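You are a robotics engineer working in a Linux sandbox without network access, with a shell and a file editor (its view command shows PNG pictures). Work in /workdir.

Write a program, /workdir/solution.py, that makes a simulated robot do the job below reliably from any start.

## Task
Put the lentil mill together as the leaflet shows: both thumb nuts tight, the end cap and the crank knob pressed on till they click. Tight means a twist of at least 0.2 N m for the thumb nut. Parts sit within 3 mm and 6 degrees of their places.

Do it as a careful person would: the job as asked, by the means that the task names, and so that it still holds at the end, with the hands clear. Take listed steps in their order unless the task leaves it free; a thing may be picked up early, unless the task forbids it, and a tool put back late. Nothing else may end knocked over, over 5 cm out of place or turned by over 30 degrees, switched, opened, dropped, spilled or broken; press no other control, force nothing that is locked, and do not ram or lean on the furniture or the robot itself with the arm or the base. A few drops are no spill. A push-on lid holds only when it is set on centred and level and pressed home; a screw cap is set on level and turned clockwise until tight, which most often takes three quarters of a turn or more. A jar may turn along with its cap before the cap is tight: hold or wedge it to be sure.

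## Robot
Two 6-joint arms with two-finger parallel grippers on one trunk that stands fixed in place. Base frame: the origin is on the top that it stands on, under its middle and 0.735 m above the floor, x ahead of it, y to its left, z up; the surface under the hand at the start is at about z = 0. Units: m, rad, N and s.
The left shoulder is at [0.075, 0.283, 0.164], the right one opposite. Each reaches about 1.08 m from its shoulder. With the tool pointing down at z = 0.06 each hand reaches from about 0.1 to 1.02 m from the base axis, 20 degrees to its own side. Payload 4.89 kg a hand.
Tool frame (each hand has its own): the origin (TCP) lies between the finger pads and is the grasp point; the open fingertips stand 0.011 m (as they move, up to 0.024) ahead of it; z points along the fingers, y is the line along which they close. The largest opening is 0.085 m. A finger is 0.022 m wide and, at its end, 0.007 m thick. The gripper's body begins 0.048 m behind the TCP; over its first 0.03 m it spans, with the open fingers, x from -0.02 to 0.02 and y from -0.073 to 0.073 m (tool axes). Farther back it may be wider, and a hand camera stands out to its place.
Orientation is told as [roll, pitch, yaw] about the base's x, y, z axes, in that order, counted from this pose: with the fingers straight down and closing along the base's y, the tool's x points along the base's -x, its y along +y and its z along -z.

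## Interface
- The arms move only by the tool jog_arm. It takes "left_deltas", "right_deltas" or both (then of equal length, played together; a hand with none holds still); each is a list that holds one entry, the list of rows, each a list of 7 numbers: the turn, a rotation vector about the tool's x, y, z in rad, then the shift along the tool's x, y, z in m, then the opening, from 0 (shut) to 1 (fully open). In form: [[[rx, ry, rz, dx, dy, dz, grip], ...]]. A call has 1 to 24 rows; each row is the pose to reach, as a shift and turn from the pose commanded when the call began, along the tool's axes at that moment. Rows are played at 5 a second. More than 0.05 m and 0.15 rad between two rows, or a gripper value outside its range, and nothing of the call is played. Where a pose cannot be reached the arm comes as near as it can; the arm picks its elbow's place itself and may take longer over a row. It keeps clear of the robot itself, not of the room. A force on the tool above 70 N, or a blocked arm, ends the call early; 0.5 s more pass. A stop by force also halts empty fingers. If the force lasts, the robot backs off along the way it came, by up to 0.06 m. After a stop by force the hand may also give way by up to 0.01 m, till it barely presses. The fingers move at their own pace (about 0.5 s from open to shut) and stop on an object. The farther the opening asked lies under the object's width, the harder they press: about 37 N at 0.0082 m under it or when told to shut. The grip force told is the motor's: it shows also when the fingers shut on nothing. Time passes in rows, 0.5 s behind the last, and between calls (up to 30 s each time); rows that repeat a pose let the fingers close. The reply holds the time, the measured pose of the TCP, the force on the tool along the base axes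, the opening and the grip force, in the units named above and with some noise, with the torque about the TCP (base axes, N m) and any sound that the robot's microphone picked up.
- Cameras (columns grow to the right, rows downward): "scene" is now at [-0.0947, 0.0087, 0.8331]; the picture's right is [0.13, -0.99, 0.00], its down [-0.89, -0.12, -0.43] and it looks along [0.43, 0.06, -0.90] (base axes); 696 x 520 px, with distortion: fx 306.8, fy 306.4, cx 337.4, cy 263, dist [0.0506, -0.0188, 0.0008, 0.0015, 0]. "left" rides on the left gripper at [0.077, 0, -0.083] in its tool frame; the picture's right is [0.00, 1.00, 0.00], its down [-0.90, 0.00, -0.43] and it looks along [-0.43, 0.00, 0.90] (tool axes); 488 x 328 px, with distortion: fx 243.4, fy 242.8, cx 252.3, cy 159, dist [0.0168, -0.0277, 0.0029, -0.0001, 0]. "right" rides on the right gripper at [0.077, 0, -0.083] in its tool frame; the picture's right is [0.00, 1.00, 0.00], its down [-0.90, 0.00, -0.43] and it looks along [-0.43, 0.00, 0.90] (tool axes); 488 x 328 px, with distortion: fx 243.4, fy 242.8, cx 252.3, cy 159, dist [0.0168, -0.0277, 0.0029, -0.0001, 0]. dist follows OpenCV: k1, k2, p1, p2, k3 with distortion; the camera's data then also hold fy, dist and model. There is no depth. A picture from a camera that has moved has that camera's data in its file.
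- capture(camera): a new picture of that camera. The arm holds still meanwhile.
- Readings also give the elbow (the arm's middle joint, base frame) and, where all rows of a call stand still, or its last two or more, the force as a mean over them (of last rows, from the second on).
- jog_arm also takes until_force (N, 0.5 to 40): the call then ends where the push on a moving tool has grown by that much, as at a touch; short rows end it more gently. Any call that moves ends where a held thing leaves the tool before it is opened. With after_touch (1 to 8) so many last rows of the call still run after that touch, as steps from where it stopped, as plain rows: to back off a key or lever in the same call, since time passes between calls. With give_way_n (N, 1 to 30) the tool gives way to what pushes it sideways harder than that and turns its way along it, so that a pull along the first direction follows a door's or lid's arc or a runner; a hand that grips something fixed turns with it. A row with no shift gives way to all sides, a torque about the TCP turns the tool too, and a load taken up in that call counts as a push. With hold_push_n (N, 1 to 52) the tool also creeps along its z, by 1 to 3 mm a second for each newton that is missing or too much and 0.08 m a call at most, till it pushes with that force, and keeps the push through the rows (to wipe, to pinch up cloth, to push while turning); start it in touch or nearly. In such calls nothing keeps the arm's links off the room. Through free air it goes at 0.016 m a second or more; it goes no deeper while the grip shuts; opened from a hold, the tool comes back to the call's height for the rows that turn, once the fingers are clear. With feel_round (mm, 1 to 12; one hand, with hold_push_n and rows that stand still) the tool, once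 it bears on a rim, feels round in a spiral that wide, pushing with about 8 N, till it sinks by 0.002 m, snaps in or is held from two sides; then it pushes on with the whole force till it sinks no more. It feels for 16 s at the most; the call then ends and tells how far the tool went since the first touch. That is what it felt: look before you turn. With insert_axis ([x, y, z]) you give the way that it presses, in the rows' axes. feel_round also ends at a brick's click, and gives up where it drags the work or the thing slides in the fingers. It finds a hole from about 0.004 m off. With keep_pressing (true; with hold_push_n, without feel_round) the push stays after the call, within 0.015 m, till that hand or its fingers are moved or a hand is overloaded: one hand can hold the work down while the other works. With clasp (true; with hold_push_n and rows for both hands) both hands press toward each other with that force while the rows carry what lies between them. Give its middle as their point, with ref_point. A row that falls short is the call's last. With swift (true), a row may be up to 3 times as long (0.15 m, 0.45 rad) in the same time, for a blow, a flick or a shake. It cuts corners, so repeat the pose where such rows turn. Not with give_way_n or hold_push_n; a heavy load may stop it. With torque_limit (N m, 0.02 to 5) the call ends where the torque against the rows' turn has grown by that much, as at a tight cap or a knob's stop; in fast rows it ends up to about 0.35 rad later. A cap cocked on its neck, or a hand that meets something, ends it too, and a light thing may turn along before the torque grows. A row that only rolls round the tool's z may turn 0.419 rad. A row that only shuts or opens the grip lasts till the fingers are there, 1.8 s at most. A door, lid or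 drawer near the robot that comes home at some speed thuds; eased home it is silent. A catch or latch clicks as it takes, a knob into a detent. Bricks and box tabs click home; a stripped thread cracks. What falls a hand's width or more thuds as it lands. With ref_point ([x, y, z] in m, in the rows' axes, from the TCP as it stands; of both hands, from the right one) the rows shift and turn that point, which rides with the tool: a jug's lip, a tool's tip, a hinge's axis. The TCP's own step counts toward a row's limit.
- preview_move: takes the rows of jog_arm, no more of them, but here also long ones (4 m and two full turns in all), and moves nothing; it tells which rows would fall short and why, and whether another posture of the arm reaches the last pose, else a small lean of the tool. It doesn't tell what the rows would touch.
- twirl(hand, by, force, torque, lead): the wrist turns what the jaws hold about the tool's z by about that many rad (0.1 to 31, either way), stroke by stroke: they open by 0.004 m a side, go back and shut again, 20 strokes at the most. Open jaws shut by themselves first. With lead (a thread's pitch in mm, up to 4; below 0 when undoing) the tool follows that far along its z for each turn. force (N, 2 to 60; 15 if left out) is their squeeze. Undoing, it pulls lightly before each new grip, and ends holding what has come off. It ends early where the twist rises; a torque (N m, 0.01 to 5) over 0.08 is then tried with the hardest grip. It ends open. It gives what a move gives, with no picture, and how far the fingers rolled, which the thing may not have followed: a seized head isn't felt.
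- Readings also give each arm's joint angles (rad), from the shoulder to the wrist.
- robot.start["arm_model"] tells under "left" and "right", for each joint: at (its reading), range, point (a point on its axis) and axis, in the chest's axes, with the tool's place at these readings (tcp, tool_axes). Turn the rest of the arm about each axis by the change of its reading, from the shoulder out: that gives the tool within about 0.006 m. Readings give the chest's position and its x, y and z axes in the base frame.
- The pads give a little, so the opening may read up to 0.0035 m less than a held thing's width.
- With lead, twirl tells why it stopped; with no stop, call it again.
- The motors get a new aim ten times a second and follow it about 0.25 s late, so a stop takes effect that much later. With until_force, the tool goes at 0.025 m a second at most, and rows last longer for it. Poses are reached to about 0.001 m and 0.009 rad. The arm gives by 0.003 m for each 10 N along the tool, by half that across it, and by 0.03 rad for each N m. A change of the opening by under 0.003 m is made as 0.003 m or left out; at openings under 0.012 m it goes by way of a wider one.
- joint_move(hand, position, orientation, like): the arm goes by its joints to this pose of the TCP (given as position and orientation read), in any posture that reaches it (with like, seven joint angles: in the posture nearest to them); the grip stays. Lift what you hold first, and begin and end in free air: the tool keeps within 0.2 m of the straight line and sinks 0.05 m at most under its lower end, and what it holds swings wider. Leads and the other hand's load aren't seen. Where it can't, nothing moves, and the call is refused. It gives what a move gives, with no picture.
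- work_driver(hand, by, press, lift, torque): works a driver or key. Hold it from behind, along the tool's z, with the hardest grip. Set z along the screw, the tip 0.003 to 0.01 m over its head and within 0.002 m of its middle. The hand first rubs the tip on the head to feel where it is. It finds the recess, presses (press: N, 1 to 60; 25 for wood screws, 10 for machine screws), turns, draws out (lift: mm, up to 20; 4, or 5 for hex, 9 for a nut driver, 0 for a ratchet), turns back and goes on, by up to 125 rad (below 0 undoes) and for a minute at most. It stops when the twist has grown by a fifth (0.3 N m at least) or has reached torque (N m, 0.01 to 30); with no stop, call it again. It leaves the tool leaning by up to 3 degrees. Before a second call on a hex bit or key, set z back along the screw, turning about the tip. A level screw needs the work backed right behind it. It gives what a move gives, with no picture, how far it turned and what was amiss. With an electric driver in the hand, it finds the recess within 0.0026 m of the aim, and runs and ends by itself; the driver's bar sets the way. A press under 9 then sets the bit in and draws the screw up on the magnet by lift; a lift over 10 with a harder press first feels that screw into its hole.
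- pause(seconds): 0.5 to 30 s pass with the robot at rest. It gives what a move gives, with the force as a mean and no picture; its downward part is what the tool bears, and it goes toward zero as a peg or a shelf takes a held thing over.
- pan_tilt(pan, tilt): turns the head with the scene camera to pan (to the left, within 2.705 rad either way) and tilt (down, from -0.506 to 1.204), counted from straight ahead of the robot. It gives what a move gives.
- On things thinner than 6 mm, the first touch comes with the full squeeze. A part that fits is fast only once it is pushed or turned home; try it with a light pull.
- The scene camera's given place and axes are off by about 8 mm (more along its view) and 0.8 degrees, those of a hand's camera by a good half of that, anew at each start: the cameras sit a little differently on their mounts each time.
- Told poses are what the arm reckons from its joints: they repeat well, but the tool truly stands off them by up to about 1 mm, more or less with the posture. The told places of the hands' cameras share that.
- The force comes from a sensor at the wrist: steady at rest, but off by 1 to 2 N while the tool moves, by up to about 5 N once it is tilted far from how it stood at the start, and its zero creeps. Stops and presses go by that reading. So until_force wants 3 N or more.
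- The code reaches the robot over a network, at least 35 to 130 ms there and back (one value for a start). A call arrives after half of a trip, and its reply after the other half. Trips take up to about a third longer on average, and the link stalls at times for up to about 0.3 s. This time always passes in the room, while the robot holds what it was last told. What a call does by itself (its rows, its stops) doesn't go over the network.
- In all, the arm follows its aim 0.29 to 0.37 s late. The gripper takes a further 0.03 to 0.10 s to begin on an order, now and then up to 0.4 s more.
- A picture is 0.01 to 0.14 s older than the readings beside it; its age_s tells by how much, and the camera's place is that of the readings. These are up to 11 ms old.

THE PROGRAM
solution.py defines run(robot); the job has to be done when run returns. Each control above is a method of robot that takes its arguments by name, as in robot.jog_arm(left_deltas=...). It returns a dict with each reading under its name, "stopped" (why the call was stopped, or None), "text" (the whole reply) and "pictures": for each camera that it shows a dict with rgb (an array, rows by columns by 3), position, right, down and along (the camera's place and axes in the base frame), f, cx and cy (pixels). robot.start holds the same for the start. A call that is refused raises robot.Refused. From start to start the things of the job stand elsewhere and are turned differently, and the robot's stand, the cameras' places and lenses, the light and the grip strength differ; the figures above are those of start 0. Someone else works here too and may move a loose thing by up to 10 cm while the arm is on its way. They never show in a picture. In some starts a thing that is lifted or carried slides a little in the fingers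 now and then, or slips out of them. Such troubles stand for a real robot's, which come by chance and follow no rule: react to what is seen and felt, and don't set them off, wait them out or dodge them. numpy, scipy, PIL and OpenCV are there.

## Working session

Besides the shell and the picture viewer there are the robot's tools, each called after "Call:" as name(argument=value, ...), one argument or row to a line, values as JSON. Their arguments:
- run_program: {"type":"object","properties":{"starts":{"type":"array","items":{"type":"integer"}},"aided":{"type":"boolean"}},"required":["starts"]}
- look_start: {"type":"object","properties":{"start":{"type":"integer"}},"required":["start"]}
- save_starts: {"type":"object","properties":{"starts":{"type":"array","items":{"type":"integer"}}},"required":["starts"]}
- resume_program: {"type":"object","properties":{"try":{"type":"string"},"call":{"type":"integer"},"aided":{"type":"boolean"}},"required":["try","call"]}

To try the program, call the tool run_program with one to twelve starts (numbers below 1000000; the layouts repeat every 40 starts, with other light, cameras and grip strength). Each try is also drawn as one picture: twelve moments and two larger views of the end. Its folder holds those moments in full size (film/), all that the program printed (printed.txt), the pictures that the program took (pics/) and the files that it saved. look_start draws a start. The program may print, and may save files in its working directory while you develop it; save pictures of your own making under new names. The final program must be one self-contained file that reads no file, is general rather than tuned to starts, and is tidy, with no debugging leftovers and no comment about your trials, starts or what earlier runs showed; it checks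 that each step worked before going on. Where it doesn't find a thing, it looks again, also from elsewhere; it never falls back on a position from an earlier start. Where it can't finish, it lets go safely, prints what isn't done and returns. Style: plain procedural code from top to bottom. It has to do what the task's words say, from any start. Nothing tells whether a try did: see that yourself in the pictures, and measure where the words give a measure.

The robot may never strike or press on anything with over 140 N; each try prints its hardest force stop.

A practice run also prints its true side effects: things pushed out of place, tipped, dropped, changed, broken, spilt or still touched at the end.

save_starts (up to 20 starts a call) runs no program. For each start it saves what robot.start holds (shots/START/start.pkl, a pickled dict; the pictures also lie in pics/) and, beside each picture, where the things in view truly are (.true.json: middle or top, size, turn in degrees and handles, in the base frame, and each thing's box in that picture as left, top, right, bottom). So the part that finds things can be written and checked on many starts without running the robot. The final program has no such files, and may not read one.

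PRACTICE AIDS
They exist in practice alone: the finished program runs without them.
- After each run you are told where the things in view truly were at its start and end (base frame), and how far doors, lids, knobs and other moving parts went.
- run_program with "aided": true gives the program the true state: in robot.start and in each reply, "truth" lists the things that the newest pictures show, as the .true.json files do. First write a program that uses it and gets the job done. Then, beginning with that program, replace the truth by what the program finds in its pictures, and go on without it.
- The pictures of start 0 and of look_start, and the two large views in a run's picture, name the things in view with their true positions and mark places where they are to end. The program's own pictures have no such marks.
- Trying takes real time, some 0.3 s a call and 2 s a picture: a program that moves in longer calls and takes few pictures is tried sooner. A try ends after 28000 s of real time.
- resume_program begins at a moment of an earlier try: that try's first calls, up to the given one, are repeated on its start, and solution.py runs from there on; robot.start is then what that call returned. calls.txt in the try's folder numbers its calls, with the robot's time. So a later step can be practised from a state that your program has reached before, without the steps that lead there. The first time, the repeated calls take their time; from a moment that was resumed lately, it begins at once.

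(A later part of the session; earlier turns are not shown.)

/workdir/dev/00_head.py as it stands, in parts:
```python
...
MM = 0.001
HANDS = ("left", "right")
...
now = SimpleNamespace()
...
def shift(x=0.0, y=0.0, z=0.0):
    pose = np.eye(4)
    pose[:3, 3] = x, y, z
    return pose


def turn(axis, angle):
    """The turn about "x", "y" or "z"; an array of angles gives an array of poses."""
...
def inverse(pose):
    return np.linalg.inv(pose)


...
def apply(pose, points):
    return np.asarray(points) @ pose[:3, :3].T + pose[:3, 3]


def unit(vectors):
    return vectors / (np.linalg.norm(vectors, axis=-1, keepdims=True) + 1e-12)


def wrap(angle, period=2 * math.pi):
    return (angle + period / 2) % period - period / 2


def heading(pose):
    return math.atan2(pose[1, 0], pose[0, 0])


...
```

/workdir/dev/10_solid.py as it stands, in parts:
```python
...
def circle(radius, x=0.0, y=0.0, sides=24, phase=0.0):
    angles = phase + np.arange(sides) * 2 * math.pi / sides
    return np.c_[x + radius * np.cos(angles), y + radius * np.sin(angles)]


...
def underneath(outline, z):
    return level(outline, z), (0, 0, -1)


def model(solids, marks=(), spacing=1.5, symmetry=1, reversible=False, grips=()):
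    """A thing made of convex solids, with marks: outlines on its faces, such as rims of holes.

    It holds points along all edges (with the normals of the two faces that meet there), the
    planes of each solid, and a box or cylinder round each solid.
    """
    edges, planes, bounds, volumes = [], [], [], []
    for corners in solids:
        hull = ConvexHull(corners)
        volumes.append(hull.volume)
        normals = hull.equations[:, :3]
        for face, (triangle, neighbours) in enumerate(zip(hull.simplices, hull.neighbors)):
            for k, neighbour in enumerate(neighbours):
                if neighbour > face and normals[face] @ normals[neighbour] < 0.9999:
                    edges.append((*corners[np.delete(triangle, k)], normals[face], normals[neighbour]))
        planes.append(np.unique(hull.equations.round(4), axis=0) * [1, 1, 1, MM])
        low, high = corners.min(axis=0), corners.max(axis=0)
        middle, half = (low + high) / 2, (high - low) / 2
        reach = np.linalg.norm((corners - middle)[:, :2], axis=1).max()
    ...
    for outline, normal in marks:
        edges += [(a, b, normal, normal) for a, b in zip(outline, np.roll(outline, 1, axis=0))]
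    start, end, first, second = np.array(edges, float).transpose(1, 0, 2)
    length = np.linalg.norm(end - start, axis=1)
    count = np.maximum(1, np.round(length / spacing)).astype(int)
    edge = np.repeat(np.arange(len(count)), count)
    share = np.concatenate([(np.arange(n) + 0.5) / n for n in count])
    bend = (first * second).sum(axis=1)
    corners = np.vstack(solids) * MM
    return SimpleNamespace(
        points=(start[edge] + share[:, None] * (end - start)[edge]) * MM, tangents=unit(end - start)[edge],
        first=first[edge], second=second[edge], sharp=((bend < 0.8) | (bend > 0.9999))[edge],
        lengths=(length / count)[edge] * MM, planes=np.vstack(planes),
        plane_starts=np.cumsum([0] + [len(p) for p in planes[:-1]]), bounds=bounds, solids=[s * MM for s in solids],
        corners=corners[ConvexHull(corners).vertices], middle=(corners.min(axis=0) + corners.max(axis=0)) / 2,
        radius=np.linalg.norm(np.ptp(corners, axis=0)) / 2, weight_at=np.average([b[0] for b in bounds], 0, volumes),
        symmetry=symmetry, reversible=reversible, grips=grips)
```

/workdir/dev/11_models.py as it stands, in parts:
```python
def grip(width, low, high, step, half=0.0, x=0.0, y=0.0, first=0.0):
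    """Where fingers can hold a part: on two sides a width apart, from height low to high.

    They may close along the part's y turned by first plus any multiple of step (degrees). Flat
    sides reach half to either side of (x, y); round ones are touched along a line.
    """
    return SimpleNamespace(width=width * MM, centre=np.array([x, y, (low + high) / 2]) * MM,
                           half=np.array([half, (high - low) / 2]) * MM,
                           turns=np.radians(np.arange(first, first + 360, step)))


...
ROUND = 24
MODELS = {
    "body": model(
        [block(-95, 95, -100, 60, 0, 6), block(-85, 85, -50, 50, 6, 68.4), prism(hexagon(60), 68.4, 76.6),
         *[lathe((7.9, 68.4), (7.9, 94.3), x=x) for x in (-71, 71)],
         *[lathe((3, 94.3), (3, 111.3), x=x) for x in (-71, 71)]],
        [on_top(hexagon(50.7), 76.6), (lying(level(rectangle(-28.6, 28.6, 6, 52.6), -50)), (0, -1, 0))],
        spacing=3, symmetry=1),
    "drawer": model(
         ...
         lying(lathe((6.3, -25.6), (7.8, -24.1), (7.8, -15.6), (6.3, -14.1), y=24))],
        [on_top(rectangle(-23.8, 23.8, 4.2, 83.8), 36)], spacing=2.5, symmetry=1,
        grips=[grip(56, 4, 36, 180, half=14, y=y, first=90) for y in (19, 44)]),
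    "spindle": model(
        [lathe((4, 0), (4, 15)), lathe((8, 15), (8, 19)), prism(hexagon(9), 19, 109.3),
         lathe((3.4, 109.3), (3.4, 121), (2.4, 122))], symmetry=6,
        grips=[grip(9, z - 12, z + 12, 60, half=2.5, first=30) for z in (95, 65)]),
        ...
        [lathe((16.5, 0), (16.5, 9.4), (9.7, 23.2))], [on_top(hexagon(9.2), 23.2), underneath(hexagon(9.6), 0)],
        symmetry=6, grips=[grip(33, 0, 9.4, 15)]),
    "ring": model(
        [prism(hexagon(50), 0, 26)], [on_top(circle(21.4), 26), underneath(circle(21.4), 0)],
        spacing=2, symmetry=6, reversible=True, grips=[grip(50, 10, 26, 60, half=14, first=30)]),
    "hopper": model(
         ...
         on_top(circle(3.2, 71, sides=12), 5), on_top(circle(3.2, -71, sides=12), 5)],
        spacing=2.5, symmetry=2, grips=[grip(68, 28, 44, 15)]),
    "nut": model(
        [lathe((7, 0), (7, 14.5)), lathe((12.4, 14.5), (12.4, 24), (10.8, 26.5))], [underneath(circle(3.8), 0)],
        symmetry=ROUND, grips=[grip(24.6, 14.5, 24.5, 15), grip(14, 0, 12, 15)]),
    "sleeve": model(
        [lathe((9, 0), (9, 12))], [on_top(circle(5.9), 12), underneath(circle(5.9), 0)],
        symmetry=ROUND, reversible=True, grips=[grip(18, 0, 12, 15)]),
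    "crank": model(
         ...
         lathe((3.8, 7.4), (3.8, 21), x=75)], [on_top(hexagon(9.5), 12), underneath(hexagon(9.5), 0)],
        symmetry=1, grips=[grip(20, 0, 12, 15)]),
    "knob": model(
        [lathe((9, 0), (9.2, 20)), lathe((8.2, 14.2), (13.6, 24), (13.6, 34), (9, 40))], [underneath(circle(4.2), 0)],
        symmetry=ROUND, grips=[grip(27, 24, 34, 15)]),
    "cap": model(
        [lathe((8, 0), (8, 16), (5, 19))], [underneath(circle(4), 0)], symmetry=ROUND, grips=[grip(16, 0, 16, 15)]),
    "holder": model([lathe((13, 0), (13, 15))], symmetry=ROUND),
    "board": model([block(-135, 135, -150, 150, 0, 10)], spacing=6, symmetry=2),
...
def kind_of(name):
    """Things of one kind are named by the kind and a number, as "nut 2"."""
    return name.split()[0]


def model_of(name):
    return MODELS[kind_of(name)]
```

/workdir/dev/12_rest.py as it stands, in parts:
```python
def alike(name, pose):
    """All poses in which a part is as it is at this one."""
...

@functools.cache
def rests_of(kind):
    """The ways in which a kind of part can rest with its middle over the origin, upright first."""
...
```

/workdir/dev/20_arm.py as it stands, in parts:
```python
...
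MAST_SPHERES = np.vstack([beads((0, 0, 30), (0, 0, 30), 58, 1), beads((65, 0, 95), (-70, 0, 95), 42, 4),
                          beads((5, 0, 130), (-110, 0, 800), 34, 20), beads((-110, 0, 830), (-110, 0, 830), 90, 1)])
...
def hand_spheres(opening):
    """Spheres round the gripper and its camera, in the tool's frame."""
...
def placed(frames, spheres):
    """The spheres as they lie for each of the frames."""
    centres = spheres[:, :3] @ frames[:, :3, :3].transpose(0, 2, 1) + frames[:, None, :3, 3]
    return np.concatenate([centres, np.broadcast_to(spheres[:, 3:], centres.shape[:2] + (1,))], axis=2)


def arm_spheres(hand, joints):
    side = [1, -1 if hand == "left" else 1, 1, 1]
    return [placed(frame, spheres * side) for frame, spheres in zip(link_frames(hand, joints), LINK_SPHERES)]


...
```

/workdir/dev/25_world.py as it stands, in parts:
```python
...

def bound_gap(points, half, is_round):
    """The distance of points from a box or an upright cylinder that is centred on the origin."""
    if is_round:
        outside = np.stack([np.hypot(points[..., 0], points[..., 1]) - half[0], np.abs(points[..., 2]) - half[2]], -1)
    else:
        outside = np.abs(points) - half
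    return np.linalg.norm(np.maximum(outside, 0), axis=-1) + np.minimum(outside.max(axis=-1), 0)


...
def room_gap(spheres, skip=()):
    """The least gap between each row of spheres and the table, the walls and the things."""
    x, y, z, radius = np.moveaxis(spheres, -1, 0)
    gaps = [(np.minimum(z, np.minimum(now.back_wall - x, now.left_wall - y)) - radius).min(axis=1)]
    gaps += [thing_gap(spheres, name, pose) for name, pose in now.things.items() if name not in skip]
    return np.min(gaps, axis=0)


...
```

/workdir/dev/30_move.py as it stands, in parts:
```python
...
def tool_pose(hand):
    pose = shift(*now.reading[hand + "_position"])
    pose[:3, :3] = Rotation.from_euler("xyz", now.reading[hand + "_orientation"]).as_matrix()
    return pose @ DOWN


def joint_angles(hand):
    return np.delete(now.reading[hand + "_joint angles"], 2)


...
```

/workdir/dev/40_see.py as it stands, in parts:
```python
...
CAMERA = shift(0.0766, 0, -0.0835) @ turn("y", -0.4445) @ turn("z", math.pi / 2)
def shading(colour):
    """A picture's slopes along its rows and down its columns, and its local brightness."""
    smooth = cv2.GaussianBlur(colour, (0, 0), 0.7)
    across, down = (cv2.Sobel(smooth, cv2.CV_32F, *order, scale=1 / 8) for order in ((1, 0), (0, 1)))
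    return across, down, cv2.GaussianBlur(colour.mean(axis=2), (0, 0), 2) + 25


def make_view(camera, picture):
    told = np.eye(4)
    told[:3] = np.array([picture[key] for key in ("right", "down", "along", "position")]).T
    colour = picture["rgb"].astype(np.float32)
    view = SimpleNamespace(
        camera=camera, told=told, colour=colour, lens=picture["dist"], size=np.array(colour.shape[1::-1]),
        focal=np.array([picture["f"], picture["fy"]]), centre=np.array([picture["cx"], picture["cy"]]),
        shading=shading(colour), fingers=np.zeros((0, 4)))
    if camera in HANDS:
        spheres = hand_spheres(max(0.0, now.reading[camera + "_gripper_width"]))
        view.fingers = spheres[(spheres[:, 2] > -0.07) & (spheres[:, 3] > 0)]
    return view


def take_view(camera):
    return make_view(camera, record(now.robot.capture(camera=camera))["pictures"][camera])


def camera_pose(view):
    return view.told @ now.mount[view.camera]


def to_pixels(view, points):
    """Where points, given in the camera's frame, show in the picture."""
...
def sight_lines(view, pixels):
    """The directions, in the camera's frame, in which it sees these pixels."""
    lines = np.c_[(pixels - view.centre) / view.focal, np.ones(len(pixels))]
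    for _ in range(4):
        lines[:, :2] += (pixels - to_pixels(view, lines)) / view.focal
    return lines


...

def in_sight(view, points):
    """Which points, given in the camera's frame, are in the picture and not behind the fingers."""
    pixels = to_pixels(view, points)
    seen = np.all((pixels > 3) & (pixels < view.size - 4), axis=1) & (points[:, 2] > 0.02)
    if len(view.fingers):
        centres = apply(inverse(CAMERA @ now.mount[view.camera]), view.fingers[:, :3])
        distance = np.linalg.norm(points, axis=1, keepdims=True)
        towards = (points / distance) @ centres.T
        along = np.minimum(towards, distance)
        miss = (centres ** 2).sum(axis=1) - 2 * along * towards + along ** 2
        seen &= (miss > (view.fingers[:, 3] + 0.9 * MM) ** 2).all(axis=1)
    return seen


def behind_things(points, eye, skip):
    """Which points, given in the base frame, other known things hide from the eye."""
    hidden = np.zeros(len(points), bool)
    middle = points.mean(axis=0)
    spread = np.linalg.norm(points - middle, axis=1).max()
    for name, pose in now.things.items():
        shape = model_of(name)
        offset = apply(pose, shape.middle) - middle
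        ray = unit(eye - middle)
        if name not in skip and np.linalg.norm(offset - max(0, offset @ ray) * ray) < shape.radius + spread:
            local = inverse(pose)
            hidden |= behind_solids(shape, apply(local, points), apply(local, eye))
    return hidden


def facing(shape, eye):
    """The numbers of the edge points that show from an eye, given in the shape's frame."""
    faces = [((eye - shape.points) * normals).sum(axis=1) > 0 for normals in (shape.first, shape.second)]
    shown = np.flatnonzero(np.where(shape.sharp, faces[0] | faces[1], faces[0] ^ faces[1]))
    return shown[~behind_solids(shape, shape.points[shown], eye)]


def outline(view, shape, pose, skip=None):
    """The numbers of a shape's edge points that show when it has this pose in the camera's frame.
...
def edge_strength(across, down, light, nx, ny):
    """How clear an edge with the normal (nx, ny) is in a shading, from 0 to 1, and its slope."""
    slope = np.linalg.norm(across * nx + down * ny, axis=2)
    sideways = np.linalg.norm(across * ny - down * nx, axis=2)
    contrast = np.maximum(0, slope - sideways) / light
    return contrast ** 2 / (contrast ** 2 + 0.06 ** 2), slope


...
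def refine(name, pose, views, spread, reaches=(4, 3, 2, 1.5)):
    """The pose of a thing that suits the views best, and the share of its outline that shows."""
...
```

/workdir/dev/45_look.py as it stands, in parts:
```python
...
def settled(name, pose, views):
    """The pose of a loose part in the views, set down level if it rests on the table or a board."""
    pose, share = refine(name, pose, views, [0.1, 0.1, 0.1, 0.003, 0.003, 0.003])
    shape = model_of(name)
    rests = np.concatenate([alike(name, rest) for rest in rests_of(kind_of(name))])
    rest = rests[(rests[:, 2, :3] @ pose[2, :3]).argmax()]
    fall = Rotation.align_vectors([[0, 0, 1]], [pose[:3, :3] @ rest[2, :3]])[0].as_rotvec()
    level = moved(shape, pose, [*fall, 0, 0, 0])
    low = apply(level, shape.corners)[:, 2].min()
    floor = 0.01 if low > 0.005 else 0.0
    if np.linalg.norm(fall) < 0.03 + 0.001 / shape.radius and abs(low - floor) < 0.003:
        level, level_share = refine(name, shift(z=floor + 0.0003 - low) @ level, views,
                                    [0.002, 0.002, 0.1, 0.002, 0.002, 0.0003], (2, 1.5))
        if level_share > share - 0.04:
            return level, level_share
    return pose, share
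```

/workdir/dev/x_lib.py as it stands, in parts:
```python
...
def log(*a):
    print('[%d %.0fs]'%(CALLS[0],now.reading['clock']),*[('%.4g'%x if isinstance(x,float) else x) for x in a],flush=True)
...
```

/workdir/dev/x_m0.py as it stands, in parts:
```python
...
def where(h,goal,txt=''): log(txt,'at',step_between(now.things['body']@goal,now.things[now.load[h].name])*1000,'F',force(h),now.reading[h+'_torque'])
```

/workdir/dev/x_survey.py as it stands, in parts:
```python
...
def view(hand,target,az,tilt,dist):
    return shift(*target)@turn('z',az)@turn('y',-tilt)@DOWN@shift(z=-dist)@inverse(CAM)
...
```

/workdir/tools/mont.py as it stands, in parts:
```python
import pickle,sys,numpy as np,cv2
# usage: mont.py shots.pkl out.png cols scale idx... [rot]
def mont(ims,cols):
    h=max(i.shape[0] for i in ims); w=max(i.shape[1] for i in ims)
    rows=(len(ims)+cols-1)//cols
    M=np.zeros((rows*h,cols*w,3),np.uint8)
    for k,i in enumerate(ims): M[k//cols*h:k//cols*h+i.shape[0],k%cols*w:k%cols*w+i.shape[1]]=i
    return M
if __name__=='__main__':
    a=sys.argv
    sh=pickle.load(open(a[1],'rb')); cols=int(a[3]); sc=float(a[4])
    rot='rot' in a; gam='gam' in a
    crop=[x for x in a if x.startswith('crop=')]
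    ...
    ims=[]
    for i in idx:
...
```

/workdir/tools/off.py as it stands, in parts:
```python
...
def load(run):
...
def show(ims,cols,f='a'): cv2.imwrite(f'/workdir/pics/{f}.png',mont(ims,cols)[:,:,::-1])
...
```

```bash
cd /workdir && python3 - <<'EOF'
s=open('dev/10_solid.py').read()
s=s.replace("def model(solids, marks=(), spacing=1.5, symmetry=1, reversible=False, grips=()):","def model(solids, marks=(), spacing=1.5, symmetry=1, reversible=False, rests=(), grips=()):")
s=s.replace('''    planes of each solid, and a box or cylinder round each solid.
    """
    edges, planes, bounds, volumes = [], [], [], []''','''    planes of each solid, and a box or cylinder round each solid. Its rests are the ways in which
    it can lie other than upright, each given as a turn (degrees) about x and about y.
    """
    edges, planes, bounds = [], [], []''')
s=s.replace("        volumes.append(hull.volume)\n","")
old=s[s.index("    corners = np.vstack(solids) * MM"):s.index("def grip(")]
new='''    corners = np.vstack(solids) * MM
    middle = (corners.min(axis=0) + corners.max(axis=0)) / 2
    rests = [turn("x", x) @ turn("y", y) @ shift(*-middle) for x, y in np.radians([(0, 0), *rests])]
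    return SimpleNamespace(
        points=(start[edge] + share[:, None] * (end - start)[edge]) * MM, tangents=unit(end - start)[edge],
        first=first[edge], second=second[edge], sharp=((bend < 0.8) | (bend > 0.9999))[edge],
        lengths=(length / count)[edge] * MM, planes=np.vstack(planes), bounds=bounds,
        plane_starts=np.cumsum([0] + [len(p) for p in planes[:-1]]), solids=[solid * MM for solid in solids],
        corners=corners[ConvexHull(corners).vertices], middle=middle,
        radius=np.linalg.norm(corners - middle, axis=1).max(), symmetry=symmetry, reversible=reversible,
        rests=np.array([shift(z=-apply(rest, corners)[:, 2].min()) @ rest for rest in rests]), grips=grips)


'''
s=s.replace(old,new)
open('dev/10_solid.py','w').write(s)
s=open('dev/11_models.py').read()
s=s.replace("spacing=2.5, symmetry=1,\n        grips=[grip(56","spacing=2.5, rests=[(0, 90), (0, -90), (184, 0)],\n        grips=[grip(56")
s=s.replace("spacing=3, symmetry=1),","spacing=3),")
s=s.replace("(2.4, 122))], symmetry=6,","(2.4, 122))], symmetry=6, rests=[(0, 92)],")
s=s.replace("symmetry=6, grips=[grip(33, 0, 9.4, 15)]","symmetry=6, rests=[(0, 90), (0, 116), (0, 180)], grips=[grip(33, 0, 9.4, 15)]")
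s=s.replace("reversible=True, grips=[grip(50,","reversible=True, rests=[(0, 90)], grips=[grip(50,")
s=s.replace("spacing=2.5, symmetry=2, grips","spacing=2.5, symmetry=2, rests=[(78, 0), (180, 0)], grips")
s=s.replace("symmetry=ROUND, grips=[grip(24.6","symmetry=ROUND, rests=[(0, 70), (0, 90), (0, 180)], grips=[grip(24.6")
s=s.replace("reversible=True, grips=[grip(18","reversible=True, rests=[(0, 90)], grips=[grip(18")
s=s.replace("symmetry=1, grips=[grip(20,","rests=[(90, 0), (-90, 0), (0, 186)], grips=[grip(20,")
s=s.replace("symmetry=ROUND, grips=[grip(27","symmetry=ROUND, rests=[(0, 79), (0, 90), (0, 180)], grips=[grip(27")
s=s.replace("[underneath(circle(4), 0)], symmetry=ROUND, grips=[grip(16, 0, 16, 15)]),","[underneath(circle(4), 0)],\n        symmetry=ROUND, rests=[(0, 90), (0, 135), (0, 180)], grips=[grip(16, 0, 16, 15)]),")
open('dev/11_models.py','w').write(s)
s=open('dev/12_rest.py').read()
s=s[:s.index("@functools.cache")]
open('dev/12_rest.py','w').write(s)
s=open('dev/45_look.py').read()
s=s.replace("for rest in rests_of(kind_of(name))","for rest in shape.rests")
open('dev/45_look.py','w').write(s)
EOF
cat > dev/42_search.py <<'EOF'
# ---------------------------------------------------------------------------------------------
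# Searching pictures for things
# ---------------------------------------------------------------------------------------------

DIRECTIONS = 8
UNSEEN = 0.2


def silhouette(view, solids, pose):
    """A mask of the pixels that convex solids at a pose cover."""
    mask = np.zeros(view.colour.shape[:2], np.uint8)
    for corners in solids:
        points = apply(inverse(camera_pose(view)) @ pose, corners)
        points = (points[:, None] + (points[None] - points[:, None]) / 2).reshape(-1, 3) if len(points) < 9 else points
        points = points[points[:, 2] > 0.01]
        if len(points) > 2:
            cv2.fillConvexPoly(mask, cv2.convexHull(to_pixels(view, points).round().astype(np.int32)), 1)
    return mask > 0


def covered(view, names):
    """A mask of the pixels that show the fingers or one of the named things."""
    mask = np.zeros(view.colour.shape[:2], np.uint8)
    centres = apply(inverse(CAMERA @ now.mount[view.camera]), view.fingers[:, :3])
    radii = view.focal[0] * (view.fingers[:, 3] + MM) / centres[:, 2]
    for pixel, radius in zip(to_pixels(view, centres), radii):
        cv2.circle(mask, tuple(pixel.round().astype(int)), round(radius), 1, -1)
    for name in names:
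        mask |= silhouette(view, model_of(name).solids, now.things[name])
    return cv2.dilate(mask, np.ones((3, 3))) > 0


def edge_maps(view, level, hidden):
    """For each direction of edges, how clear they are (0 to 255) in the picture shrunk by level."""
    def shrunk(image):
        height, width = np.array(image.shape[:2]) // level
        return cv2.resize(image[:height * level, :width * level], (width, height), interpolation=cv2.INTER_AREA)

    slopes = shading(shrunk(view.colour))
    maps = np.array([edge_strength(*slopes, math.cos(angle), math.sin(angle))[0]
                     for angle in np.arange(DIRECTIONS) * math.pi / DIRECTIONS])
    maps[:, shrunk(hidden.astype(np.float32)) > 0.3] = UNSEEN
    return (255 * maps).astype(np.uint8)


@functools.cache
def templates(kind, slant, distance, tipped):
    """A thing in each of its rests and turns, as an eye above the x axis sees it at this slant.

    Gives the poses about the thing's middle, and for each the points and tangents of its outline.
    Tipped adds the poses in which a round part can lean against something.
    """
    shape = MODELS[kind]
    rests = list(shape.rests)
    if tipped and shape.symmetry >= 6:
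        rests += list(turn("y", np.radians([20, 40, 60, 105, 150])))
    poses = []
    for rest in rests:
        count = 48 if shape.radius > 0.03 else 24
        turns = np.arange(max(1, count // shape.symmetry) if abs(rest[2, 2]) > 0.999 else count) * 2 * math.pi / count
        poses += list(turn("z", turns) @ shift(*-apply(rest, shape.middle)) @ rest)
    eye = distance * np.array([math.sin(slant), 0, math.cos(slant)])
    points, tangents = [], []
    for pose in poses:
        shown = facing(shape, apply(inverse(pose), eye))
        runs = shape.tangents[shown] @ pose[:3, :3].T
        lengths = np.cumsum(np.linalg.norm(np.cross(runs, eye), axis=1) * shape.lengths[shown])
        chosen = np.searchsorted(lengths, (np.arange(48) + 0.5) / 48 * lengths[-1])
        points.append(apply(pose, shape.points[shown[chosen]]))
        tangents.append(runs[chosen])
    return np.array(poses), np.array(points), np.array(tangents)


def search(kind, view, hidden, wanted, rests=None, tipped=False, count=4):
    """The poses at which a kind of thing suits a picture best, each with its score.

    The picture is gone through tile by tile; wanted(point) tells where the thing may be.
    """
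    shape, camera = MODELS[kind], camera_pose(view)
    eye, height = camera[:3, 3], shape.middle[2] + 0.005
    usual = (eye[2] - height) / max(0.5, -camera[2, 2])
    level = int(np.clip(round(view.focal[0] * shape.radius / usual / 16), 1, 6))
    tile = int(np.clip(1.2 * usual / shape.middle[2], 6, 16))
    margin = 64
    maps = np.pad(edge_maps(view, level, hidden), ((0, 0), (margin,) * 2, (margin,) * 2),
                  constant_values=round(255 * UNSEEN))
    windows = np.lib.stride_tricks.sliding_window_view(maps, (tile, tile), axis=(1, 2))

    def spot(pixel):
        line = camera[:3, :3] @ sight_lines(view, (np.array([pixel], float) + 0.5) * level - 0.5)[0]
        return eye + line * (height - eye[2]) / min(line[2], -0.3)

    found = []
    for corner in itertools.product(*(range(0, size // level, tile) for size in view.size)):
        centre = np.array(corner) + tile // 2
        point = spot(centre)
        if not wanted(point):
            continue
        back = eye - point
        frame = shift(*point) @ turn("z", math.atan2(back[1], back[0]))
        slant = round(math.acos(unit(back)[2]) / 0.2) * 0.2
        poses, points, tangents = templates(kind, slant, round(usual, 1), tipped)
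        local = inverse(camera) @ frame
        pixels = to_pixels(view, apply(local, points))
        runs = to_pixels(view, apply(local, points + MM * tangents)) - pixels
        directions = np.round(np.arctan2(-runs[..., 0], runs[..., 1]) / math.pi * DIRECTIONS).astype(int) % DIRECTIONS
        column, row = np.moveaxis(((pixels + 0.5) / level - 0.5).round().astype(int) - tile // 2 + margin, -1, 0)
        column, row = np.clip(column, 0, windows.shape[2] - 1), np.clip(row, 0, windows.shape[1] - 1)
        scores = windows[directions, row, column].sum(axis=1, dtype=np.uint16).reshape(len(poses), -1)
        for k in np.argsort(-scores.max(axis=1).astype(int))[:6]:
            if rests is None or poses[k][2, 2] > 0.999:
                step = divmod(scores[k].argmax(), tile)[::-1]
                found.append((scores[k].max() / 255 / points.shape[1], np.add(corner, step), frame @ poses[k], point))
    best = []
    for score, pixel, pose, point in sorted(found, key=lambda entry: -entry[0])[:300]:
        pose = shift(*spot(pixel) - point) @ pose
        if len(best) < count and not any(is_same(kind, pose, other) for _, other in best):
            best.append((score, pose))
    return best


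def is_same(kind, pose, other, slack=0.008, angle=0.5):
    """Whether two poses of a thing are nearly one, as far as its symmetry lets them be told apart."""
    shape = MODELS[kind]
    if np.linalg.norm(apply(pose, shape.middle) - apply(other, shape.middle)) > slack:
        return False
    traces = (alike(kind, pose)[:, :3, :3] * other[:3, :3]).sum(axis=(1, 2))
    return traces.max() > 1 + 2 * math.cos(angle)


EOF
cat > tools/t8.py <<'EOF'
exec(open('/workdir/tools/off.py').read())
import json,os
def start(n):
    s=pickle.load(open(f'/workdir/shots/{n}/start.pkl','rb')); now.reading=s; now.mount={c:np.eye(4) for c in('left','right','scene')}; now.things={}
    T=[]
    for f in glob.glob(f'/workdir/shots/{n}/pics/*.true.json'):
        T+=[t for t in json.load(open(f))['things'] if 'size' in t]
    return make_view('scene',s['pictures']['scene']),T
if __name__=='__main__':
  for n in sorted(map(int,os.listdir('/workdir/shots')))[::3]:
    v,T=start(n); hid=covered(v,[]); out=[]; t0=time.time()
    for kind,nm,want in (('body','mill body',lambda p:0.1<p[0]<0.55 and abs(p[1])<0.45),('leaflet','lentil mill leaflet',lambda p:0.5<p[0]<0.75 and abs(p[1])<0.45),('board','mill parts board',lambda p:0.15<p[0]<0.55 and abs(p[1])<0.7)):
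        res=[]
        for sc,P in search(kind,v,hid,want,count=6):
            P=shift(z=-apply(P,MODELS[kind].corners)[:,2].min())@P
            P,sh=refine(kind,P,[v],[1e-3,1e-3,.1,.015,.015,.005],(8,6,4,3,2)); c=apply(P,MODELS[kind].middle)
            t=min((t for t in T if t['name']==nm),key=lambda t:np.linalg.norm(t['centre']-c))
            res.append((sh,sc,round(np.linalg.norm((t['centre']-c)[:2])*1000),round(wrap(math.degrees(heading(P))-t['yaw'],360/MODELS[kind].symmetry))))
        res.sort(reverse=True); out.append(kind+' '+' '.join('%.2f/%.2f:%d,%d'%r for r in res[:3]))
    print(n,' | '.join(out),'%.0fs'%(time.time()-t0))
EOF
python3 tools/t8.py
```

```text
Traceback (most recent call last):
  File "<stdin>", line 10, in <module>
ValueError: substring not found
Traceback (most recent call last):
  File "/workdir/tools/t8.py", line 14, in <module>
    for sc,P in search(kind,v,hid,want,count=6):
                ~~~~~~^^^^^^^^^^^^^^^^^^^^^^^^^
  File "/workdir/dev/42_search.py", line 102, in search
    poses, points, tangents = templates(kind, slant, round(usual, 1), tipped)
                              ~~~~~~~~~^^^^^^^^^^^^^^^^^^^^^^^^^^^^^^^^^^^^^^
  File "/workdir/dev/42_search.py", line 54, in templates
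    rests = list(shape.rests)
                 ^^^^^^^^^^^
AttributeError: 'types.SimpleNamespace' object has no attribute 'rests'
```

```bash
cd /workdir && python3 - <<'EOF'
s=open('dev/10_solid.py').read()
s=s.replace("def model(solids, marks=(), spacing=1.5, symmetry=1, reversible=False, grips=()):","def model(solids, marks=(), spacing=1.5, symmetry=1, reversible=False, rests=(), grips=()):")
s=s.replace('''    planes of each solid, and a box or cylinder round each solid.
    """
    edges, planes, bounds, volumes = [], [], [], []''','''    planes of each solid, and a box or cylinder round each solid. Its rests are the ways in which
    it can lie other than upright, each given as a turn (degrees) about x and about y.
    """
    edges, planes, bounds = [], [], []''')
s=s.replace("        volumes.append(hull.volume)\n","")
old=s[s.index("    corners = np.vstack(solids) * MM"):]
new='''    corners = np.vstack(solids) * MM
    middle = (corners.min(axis=0) + corners.max(axis=0)) / 2
    rests = [turn("x", x) @ turn("y", y) @ shift(*-middle) for x, y in np.radians([(0, 0), *rests])]
    return SimpleNamespace(
        points=(start[edge] + share[:, None] * (end - start)[edge]) * MM, tangents=unit(end - start)[edge],
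        first=first[edge], second=second[edge], sharp=((bend < 0.8) | (bend > 0.9999))[edge],
        lengths=(length / count)[edge] * MM, planes=np.vstack(planes), bounds=bounds,
        plane_starts=np.cumsum([0] + [len(p) for p in planes[:-1]]), solids=[solid * MM for solid in solids],
        corners=corners[ConvexHull(corners).vertices], middle=middle,
        radius=np.linalg.norm(corners - middle, axis=1).max(), symmetry=symmetry, reversible=reversible,
        rests=np.array([shift(z=-apply(rest, corners)[:, 2].min()) @ rest for rest in rests]), grips=grips)


'''
s=s.replace(old,new)
open('dev/10_solid.py','w').write(s)
s=open('dev/11_models.py').read()
s=s.replace("spacing=2.5, symmetry=1,\n        grips=[grip(56","spacing=2.5, rests=[(0, 90), (0, -90), (184, 0)],\n        grips=[grip(56")
s=s.replace("spacing=3, symmetry=1),","spacing=3),")
s=s.replace("(2.4, 122))], symmetry=6,","(2.4, 122))], symmetry=6, rests=[(0, 92)],")
s=s.replace("symmetry=6, grips=[grip(33, 0, 9.4, 15)]","symmetry=6, rests=[(0, 90), (0, 116), (0, 180)], grips=[grip(33, 0, 9.4, 15)]")
s=s.replace("reversible=True, grips=[grip(50,","reversible=True, rests=[(0, 90)], grips=[grip(50,")
s=s.replace("spacing=2.5, symmetry=2, grips","spacing=2.5, symmetry=2, rests=[(78, 0), (180, 0)], grips")
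s=s.replace("symmetry=ROUND, grips=[grip(24.6","symmetry=ROUND, rests=[(0, 70), (0, 90), (0, 180)], grips=[grip(24.6")
s=s.replace("reversible=True, grips=[grip(18","reversible=True, rests=[(0, 90)], grips=[grip(18")
s=s.replace("symmetry=1, grips=[grip(20,","rests=[(90, 0), (-90, 0), (0, 186)], grips=[grip(20,")
s=s.replace("symmetry=ROUND, grips=[grip(27","symmetry=ROUND, rests=[(0, 79), (0, 90), (0, 180)], grips=[grip(27")
s=s.replace("[underneath(circle(4), 0)], symmetry=ROUND, grips=[grip(16, 0, 16, 15)]),","[underneath(circle(4), 0)],\n        symmetry=ROUND, rests=[(0, 90), (0, 135), (0, 180)], grips=[grip(16, 0, 16, 15)]),")
open('dev/11_models.py','w').write(s)
s=open('dev/12_rest.py').read()
s=s[:s.index("@functools.cache")]
open('dev/12_rest.py','w').write(s)
s=open('dev/45_look.py').read()
s=s.replace("for rest in rests_of(kind_of(name))","for rest in shape.rests")
open('dev/45_look.py','w').write(s)
EOF
python3 tools/t8.py
```

```text
0 body 0.59/0.71:18,0 0.59/0.60:18,0 0.59/0.71:18,0 | leaflet 0.50/0.57:18,1 0.35/0.54:120,-176 0.31/0.67:73,154 | board 0.52/0.68:261,87 0.47/0.72:349,-2 0.46/0.74:348,-2 2sTraceback (most recent call last):
  File "/workdir/tools/t8.py", line 17, in <module>
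    t=min((t for t in T if t['name']==nm),key=lambda t:np.linalg.norm(t['centre']-c))
ValueError: min() iterable argument is empty
```

```bash
cd /workdir && python3 - <<'EOF'
s=open('tools/t8.py').read()
s=s.replace("        res=[]\n","        res=[]; hid=covered(v,list(now.things)); best=(0,)\n")
s=s.replace("t=min((t for t in T if t['name']==nm),key=lambda t:np.linalg.norm(t['centre']-c))","t=min((t for t in T if t['name']==nm),key=lambda t:np.linalg.norm(t['centre']-c),default=dict(centre=c*0,yaw=0))\n            if sh>best[0]: best=sh,P")
s=s.replace("        res.sort(reverse=True);","        now.things[kind]=best[1]; res.sort(reverse=True);")
open('tools/t8.py','w').write(s)
EOF
python3 tools/t8.py
```

```text
0 body 0.59/0.71:18,0 0.59/0.60:18,0 0.59/0.71:18,0 | leaflet 0.50/0.57:18,1 0.32/0.62:53,156 0.30/0.52:77,-7 | board 0.49/0.66:346,-3 0.44/0.63:631,87 0.44/0.67:631,87 2s
3 body 0.65/0.74:9,0 0.65/0.60:9,0 0.52/0.75:44,180 | leaflet 0.55/0.55:16,2 0.41/0.54:21,180 0.34/0.51:28,164 | board 0.48/0.62:424,86 0.37/0.63:475,89 0.31/0.65:728,80 1s
6 body 0.59/0.66:13,0 0.59/0.73:13,0 0.45/0.65:44,-180 | leaflet 0.30/0.57:323,0 0.23/0.54:290,176 0.21/0.59:282,-12 | board 0.68/0.70:456,-84 0.68/0.64:454,-84 0.40/0.60:724,12 1s
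9 body 0.63/0.69:19,-1 0.63/0.69:19,-1 0.63/0.68:19,-1 | leaflet 0.46/0.64:15,0 0.41/0.58:19,178 0.29/0.58:32,-161 | board 0.76/0.80:20,0 0.76/0.62:20,0 0.47/0.64:36,90 1s
12 body 0.63/0.76:16,-1 0.63/0.66:16,-1 0.63/0.65:16,-1 | leaflet 0.58/0.53:10,-4 0.53/0.52:24,1 0.49/0.52:32,179 | board 0.77/0.63:17,-1 0.77/0.67:17,-1 0.42/0.55:8,89 1s
15 body 0.64/0.72:18,0 0.64/0.74:18,0 0.52/0.67:22,-180 | leaflet 0.61/0.54:14,-1 0.29/0.55:66,160 0.29/0.52:8,-177 | board 0.71/0.78:12,0 0.53/0.58:33,90 0.28/0.58:158,-71 1s
18 body 0.69/0.65:6,0 0.68/0.64:6,0 0.67/0.69:6,0 | leaflet 0.42/0.55:4,-179 0.33/0.56:29,163 0.29/0.59:9,-177 | board 0.80/0.78:6,0 0.80/0.75:6,0 0.79/0.63:6,0 1s
21 body 0.69/0.68:13,0 0.69/0.67:13,0 0.69/0.61:13,0 | leaflet 0.55/0.55:20,-1 0.32/0.55:557,-49 0.32/0.56:555,-49 | board 0.70/0.69:14,0 0.46/0.66:24,0 0.23/0.62:209,-5 1s
24 body 0.65/0.67:9,0 0.65/0.69:9,0 0.65/0.70:9,0 | leaflet 0.58/0.54:10,-1 0.42/0.59:18,-180 0.38/0.57:11,4 | board 0.45/0.56:11,-89 0.20/0.54:367,-15 0.20/0.54:140,-47 2s
27 body 0.69/0.66:2,1 0.69/0.70:2,1 0.55/0.62:42,-179 | leaflet 0.23/0.53:203,-114 0.21/0.54:202,0 0.21/0.59:263,168 | board 0.74/0.77:8,0 0.74/0.57:8,0 0.52/0.66:19,-90 2s
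30 body 0.61/0.71:13,1 0.61/0.77:13,1 0.46/0.64:38,-179 | leaflet 0.61/0.55:11,0 0.54/0.52:12,2 0.34/0.52:90,-180 | board 0.39/0.66:370,90 0.33/0.64:428,-88 0.18/0.63:482,39 1s
33 body 0.66/0.68:9,0 0.66/0.68:9,0 0.51/0.66:43,-180 | leaflet 0.55/0.60:12,1 0.39/0.56:8,179 0.35/0.50:9,6 | board 0.71/0.71:12,-1 0.47/0.59:26,89 0.27/0.61:118,-1 1s
36 body 0.58/0.72:3,0 0.43/0.55:39,180 0.35/0.65:3,180 | leaflet 0.65/0.59:11,-1 0.58/0.60:3,1 0.46/0.53:83,179 | board 0.55/0.66:667,2 0.55/0.61:667,2 0.34/0.65:400,2 1s
39 body 0.62/0.65:9,0 0.62/0.72:9,0 0.46/0.59:42,-180 | leaflet 0.59/0.63:12,2 0.46/0.55:22,-180 0.23/0.57:7,-170 | board 0.77/0.79:13,0 0.77/0.72:13,0 0.77/0.74:13,0 1s
43 body 0.66/0.75:9,0 0.66/0.65:9,0 0.50/0.60:32,-180 | leaflet 0.58/0.55:4,2 0.57/0.54:5,0 0.39/0.54:4,-180 | board 0.65/0.65:648,-5 0.51/0.68:648,-5 0.44/0.56:322,-70 1s
46 body 0.62/0.61:7,0 0.62/0.67:7,0 0.62/0.72:7,0 | leaflet 0.60/0.66:4,0 0.58/0.59:4,1 0.40/0.59:3,180 | board 0.61/0.65:593,-1 0.61/0.58:593,-1 0.24/0.60:889,55 1s
49 body 0.64/0.60:13,-1 0.64/0.71:13,-1 0.55/0.56:13,-2 | leaflet 0.57/0.60:17,1 0.38/0.54:20,179 0.34/0.57:24,164 | board 0.77/0.76:365,-80 0.76/0.70:366,-80 0.41/0.63:642,8 1s
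52 body 0.65/0.74:8,1 0.65/0.69:8,1 0.52/0.62:47,-179 | leaflet 0.65/0.65:20,1 0.37/0.62:23,-176 0.26/0.69:1,174 | board 0.77/0.69:16,1 0.77/0.68:15,1 0.38/0.60:19,-89 1s
55 body 0.63/0.79:6,1 0.51/0.70:45,-179 0.35/0.57:6,-179 | leaflet 0.62/0.58:14,2 0.44/0.56:22,-180 0.40/0.55:10,7 | board 0.35/0.59:733,6 0.34/0.66:68,88 0.29/0.58:788,-88 1s
74 body 0.66/0.66:9,1 0.66/0.76:9,1 0.51/0.62:35,-179 | leaflet 0.39/0.54:9,-179 0.26/0.53:185,-174 0.22/0.58:117,124 | board 0.76/0.79:7,0 0.76/0.78:7,0 0.46/0.67:19,-90 1s
```

```bash
cd /workdir && cat > dev/47_survey.py <<'EOF'
# ---------------------------------------------------------------------------------------------
# The first look round
# ---------------------------------------------------------------------------------------------

def table_middle(view):
    """How far to the left the middle of the table lies, judged by its two side edges."""
    maps = edge_maps(view, 2, covered(view, []))
    maps = ndimage.maximum_filter(maps, (1, 3, 3))
    camera = inverse(camera_pose(view))
    middles = np.arange(-0.35, 0.35, 0.004)
    x, side, middle = np.meshgrid(np.arange(-0.07, 0.74, 0.01), (-1, 1), middles)
    points = np.stack([x, middle + side * TABLE_WIDTH / 2, 0 * x], axis=-1)
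    pixels = to_pixels(view, apply(camera, points))
    column, row = np.moveaxis(np.clip(pixels, 0, view.size - 2).astype(int) // 2, -1, 0)
    scores = maps[edge_direction(np.gradient(pixels, axis=1)), row, column].mean(axis=1)
    scores = ndimage.maximum_filter1d(scores, 5, axis=1).prod(axis=0)
    return middles[ndimage.uniform_filter1d(scores, 3).argmax()]


EOF
python3 - <<'EOF'
s=open('dev/42_search.py').read()
s=s.replace('''        directions = np.round(np.arctan2(-runs[..., 0], runs[..., 1]) / math.pi * DIRECTIONS).astype(int) % DIRECTIONS
''','')
s=s.replace("windows[directions, row, column]","windows[edge_direction(runs), row, column]")
s=s.replace('''@functools.cache
def templates''','''def edge_direction(runs):
    """Which of the edge maps holds edges that run like these."""
    return np.round(np.arctan2(-runs[..., 0], runs[..., 1]) / math.pi * DIRECTIONS).astype(int) % DIRECTIONS


@functools.cache
def templates''')
open('dev/42_search.py','w').write(s)
s=open('dev/25_world.py').read()
s=s.replace("def bound_gap","TABLE_WIDTH, BACK_WALL = 1.38, 0.76\n\n\ndef bound_gap",1)
s=s.replace("gaps = [(np.minimum(z, np.minimum(now.back_wall - x, now.left_wall - y)) - radius).min(axis=1)]","walls = np.minimum(BACK_WALL - x, now.table_middle + TABLE_WIDTH / 2 - y)\n    gaps = [(np.minimum(z, walls) - radius).min(axis=1)]")
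open('dev/25_world.py','w').write(s)
EOF
cat > tools/t9.py <<'EOF'
exec(open('/workdir/tools/t8.py').read().split("if __name__")[0])
R={}
for n in sorted(map(int,os.listdir('/workdir/shots'))):
    v,T=start(n); L=[t for t in T if 'leaflet' in t['name']][0]; B=[t for t in T if 'body' in t['name']][0]
    R.setdefault(n%40,[L['centre'][1],B['centre'][1]]).append(table_middle(v))
for k,v in R.items(): print(k,np.round(np.array(v)*1000).astype(int),end=' | ')
EOF
python3 tools/t9.py
```

```text
0 [35 10 66] | 1 [ 26 -10  -2  14] | 2 [ 64 118  74 110] | 3 [-30  -3 -26 -14] | 4 [-19   1 -18 -18] | 5 [107 102 130  90] | 6 [  3 -10   2  -6] | 7 [-19 -10 -22 -14] | 8 [-135 -170 -166 -142] | 9 [ -82 -142  -78 -350] | 10 [ -85  -91 -122 -114] | 11 [ -4 -22  -2 -26] | 12 [163 162 190 190] | 13 [87 94 94 70] | 14 [172 189 194 186] | 15 [-33 -10 -10 -10] | 16 [219 160 178 210] | 17 [-86 -56 -74 -46] | 18 [-26 -19 -18] | 19 [-33 -31 -54] | 20 [  6  14 -30] | 21 [212 215 186] | 22 [ -86 -110 -330] | 23 [166 188 182] | 24 [ 65  62 -38] | 25 [200 172 198] | 26 [-134 -103  -90] | 27 [203 218 186] | 28 [ -91  -83 -102] | 29 [  3 -27  -6] | 30 [32 52 22] | 31 [ 16 -28 -18] | 32 [ -50  -65 -318] | 33 [-58 -83 -46] | 34 [ -87 -108 -166 -122 -250 -114] | 35 [119 126 102] | 36 [-33  29  -2] | 37 [  8  -1 -14] | 38 [ 68  90 110] | 39 [-165 -180  334] | 
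```

```bash
cd /workdir && cat > tools/t10.py <<'EOF'
exec(open('/workdir/tools/t8.py').read().split("if __name__")[0])
ims=[]
for n in (49,22,32,39,114,24,0,16):
    v,T=start(n)
    y,x=np.meshgrid(np.arange(1.1,-1.1,-0.005),np.arange(0.9,-0.2,-0.005))
    px=to_pixels(v,apply(inverse(camera_pose(v)),np.stack([x,y,0*x],-1)))
    im=cv2.remap(v.colour,px[...,0].astype('f4'),px[...,1].astype('f4'),1).astype('u1')
    cv2.putText(im,str(n),(2,14),0,0.5,(0,255,0),1); ims.append(im)
show(ims,3)
EOF
python3 tools/t10.py
```

```text
(no output)
```

View /workdir/pics/a.png

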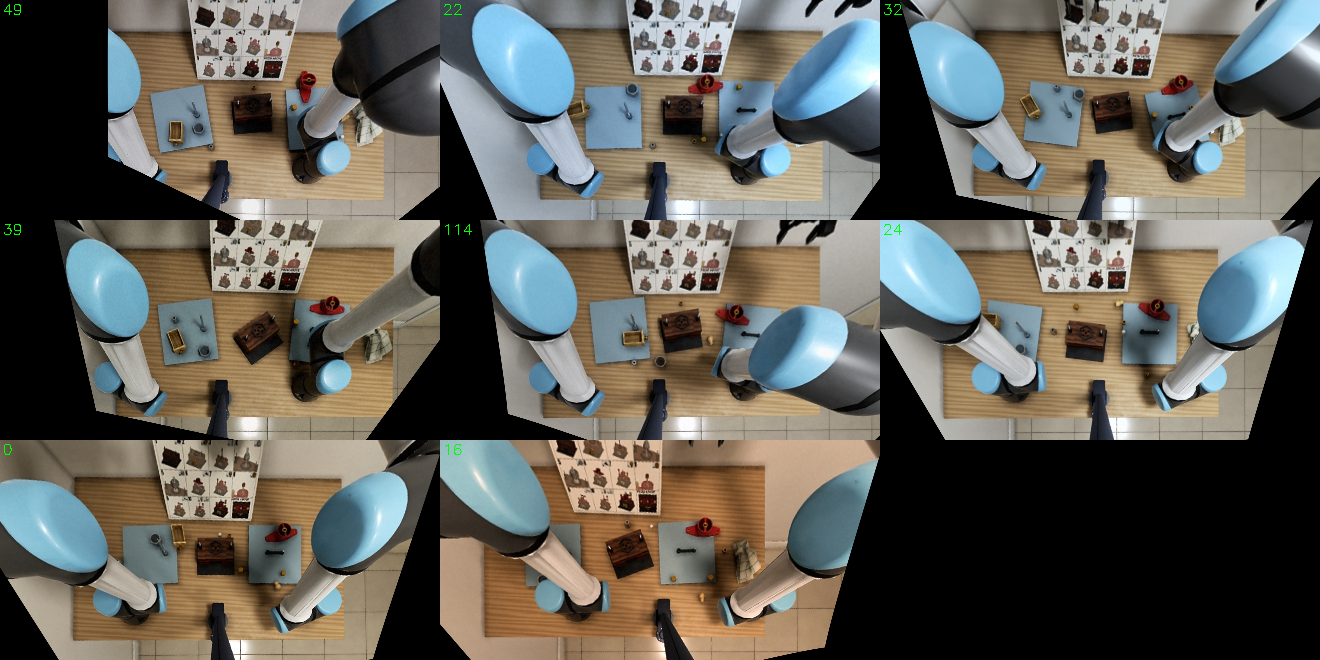

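```bash
cd /workdir && python3 - <<'EOF'
s=open('dev/40_see.py').read()
old=s[s.index('def make_view'):s.index('def take_view')]
new='''def make_view(camera, picture):
    """A picture with its camera's data and the spheres round those parts of the robot that it shows."""
    told = np.eye(4)
    told[:3] = np.array([picture[key] for key in ("right", "down", "along", "position")]).T
    colour = picture["rgb"].astype(np.float32)
    spheres = [MAST_SPHERES[:-3]]
    for hand in HANDS:
        tool = told @ inverse(CAMERA) if hand == camera else tool_pose(hand)
        gripper = hand_spheres(max(0.0, now.reading[hand + "_gripper_width"]))
        spheres.append(placed(tool[None], gripper[gripper[:, 2] > -0.07] if hand == camera else gripper)[0])
        spheres += [link[0] for link in arm_spheres(hand, joint_angles(hand)[None])]
    spheres = np.vstack(spheres)
    x, y, z = apply(inverse(told), spheres[:, :3]).T
    radius = spheres[:, 3]
    ahead = (radius > 0) & (z > 1.5 * radius) & (np.hypot(x, y) < 1.5 * z + 2 * radius)
    return SimpleNamespace(
        camera=camera, told=told, colour=colour, lens=picture["dist"], size=np.array(colour.shape[1::-1]),
        focal=np.array([picture["f"], picture["fy"]]), centre=np.array([picture["cx"], picture["cy"]]),
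        shading=shading(colour), robot=spheres[ahead])


'''
s=s.replace(old,new)
old=s[s.index('def in_sight'):s.index('def behind_things')]
new='''def behind_robot(view, points):
    """Which points, given in the camera's frame, the robot hides."""
    centres = apply(inverse(camera_pose(view)), view.robot[:, :3])
    distance = np.linalg.norm(points, axis=1, keepdims=True)
    towards = (points / distance) @ centres.T
    along = np.minimum(towards, distance)
    miss = (centres ** 2).sum(axis=1) - 2 * along * towards + along ** 2
    return (miss < (view.robot[:, 3] + 0.9 * MM) ** 2).any(axis=1)


def in_sight(view, points):
    """Which points, given in the camera's frame, are in the picture and not behind the robot."""
    pixels = to_pixels(view, points)
    return np.all((pixels > 3) & (pixels < view.size - 4), axis=1) & (points[:, 2] > 0.02) & ~behind_robot(view, points)


def shows(view, points):
    """Which points, given in the base frame, are in sight."""
    return in_sight(view, apply(inverse(camera_pose(view)), np.reshape(points, (-1, 3))))


def tints(view, points):
    """How much redder and how much bluer than green the picture is at points of the base frame."""
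    pixels = to_pixels(view, apply(inverse(camera_pose(view)), points))
    column, row = np.clip(pixels.round().astype(int), 0, view.size - 1).T
    red, green, blue = np.log(view.colour[row, column] + 8).T
    return np.c_[red - green, blue - green]


'''
s=s.replace(old,new)
open('dev/40_see.py','w').write(s)
s=open('dev/42_search.py').read()
old=s[s.index('def covered'):s.index('    for name in names:')]
new='''def covered(view, names):
    """A mask of the pixels that show the robot or one of the named things."""
    coarse = np.stack(np.meshgrid(*(np.arange(1.5, size, 4) for size in view.size)), axis=-1)
    lines = sight_lines(view, coarse.reshape(-1, 2))
    reach = view.told[2, 3] / np.maximum(0.3, -lines @ view.told[2, :3])
    mask = behind_robot(view, lines * reach[:, None]).reshape(coarse.shape[:2]).astype(np.uint8)
    mask = cv2.resize(mask, tuple(view.size), interpolation=cv2.INTER_NEAREST)
'''
s=s.replace(old,new)
open('dev/42_search.py','w').write(s)
s=open('dev/47_survey.py').read()
s=s[:s.index('def table_middle')]+'''def floor_grid(xs, ys):
    return np.stack(np.meshgrid(xs, ys, [0.0]), axis=-1).reshape(-1, 3)


def table_middle(view):
    """How far to the left the table's middle lies: where most of what shows has the table's tint."""
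    near = floor_grid(np.arange(-0.04, 0.15, 0.01), np.arange(-0.3, 0.3, 0.01))
    wood = np.median(tints(view, near[shows(view, near)]), axis=0)
    xs, ys = np.arange(-0.06, 0.74, 0.01), np.arange(-1.1, 1.1, 0.005)
    points = floor_grid(xs, ys)
    votes = np.where(np.abs(tints(view, points) - wood) @ [1, 1] < 0.17, 1, -1) * shows(view, points)
    fit = ndimage.uniform_filter1d(votes.reshape(len(ys), -1).mean(axis=1), round(TABLE_WIDTH / 0.005), mode="constant")
    return ys[fit.argmax()]


'''
open('dev/47_survey.py','w').write(s)
EOF
python3 tools/t9.py
```

```text
0 [  35   10 1040] | 1 [ 26 -10  10  15] | 2 [ 64 118  85 110] | 3 [  -30    -3 -1100  1095] | 4 [ -19    1  -20 -950] | 5 [107 102 125  75] | 6 [   3  -10 -900    0] | 7 [  -19   -10  -960 -1100] | 8 [ -135  -170 -1100  -135] | 9 [  -82  -142   -80 -1100] | 10 [ -85  -91  975 -115] | 11 [  -4  -22 -800 1095] | 12 [163 162 185 195] | 13 [87 94 95 85] | 14 [172 189 185 200] | 15 [-33 -10 -10  -5] | 16 [219 160 175 205] | 17 [  -86   -56   -60 -1100] | 18 [-26 -19  -5] | 19 [-33 -31 -55] | 20 [  6  14 -30] | 21 [212 215 185] | 22 [  -86  -110 -1030] | 23 [166 188 195] | 24 [ 65  62 100] | 25 [200 172 205] | 26 [ -134  -103 -1080] | 27 [203 218 190] | 28 [  -91   -83 -1100] | 29 [  3 -27  -5] | 30 [32 52 25] | 31 [ 16 -28 -10] | 32 [ -50  -65 1095] | 33 [-58 -83 -40] | 34 [ -87 -108 -110 -115 -100 -110] | 35 [119 126 105] | 36 [-33  29  -5] | 37 [  8  -1 -10] | 38 [ 68  90 105] | 39 [ -165  -180 -1100] | 
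```

```bash
cd /workdir && sed -i 's/< 0.17, 1, -1) \* shows/< 0.17, 1, -0.3) * shows/' dev/47_survey.py && python3 tools/t9.py
```

```text
0 [35 10 50] | 1 [ 26 -10  10  15] | 2 [ 64 118  85 110] | 3 [ -30   -3 -530  -10] | 4 [-19   1 -25 -15] | 5 [107 102 125  75] | 6 [  3 -10  10   0] | 7 [ -19  -10  -25 -535] | 8 [-135 -170 -185 -135] | 9 [ -82 -142  -80 -125] | 10 [ -85  -91 -120  -95] | 11 [ -4 -22 -15 -40] | 12 [163 162 180 195] | 13 [87 94 95 80] | 14 [172 189 190 195] | 15 [-33 -10 -10  -5] | 16 [219 160 175 205] | 17 [-86 -56 -60 -45] | 18 [-26 -19  -5] | 19 [-33 -31 -55] | 20 [  6  14 -30] | 21 [212 215 180] | 22 [ -86 -110 -120] | 23 [166 188 185] | 24 [ 65  62 100] | 25 [200 172 205] | 26 [-134 -103  -95] | 27 [203 218 190] | 28 [ -91  -83 -115] | 29 [  3 -27  -5] | 30 [32 52 25] | 31 [ 16 -28 -10] | 32 [-50 -65 -40] | 33 [-58 -83 -40] | 34 [ -87 -108 -110 -115 -100 -110] | 35 [119 126 105] | 36 [-33  29  -5] | 37 [  8  -1 -10] | 38 [ 68  90 105] | 39 [-165 -180 -175] | 
```

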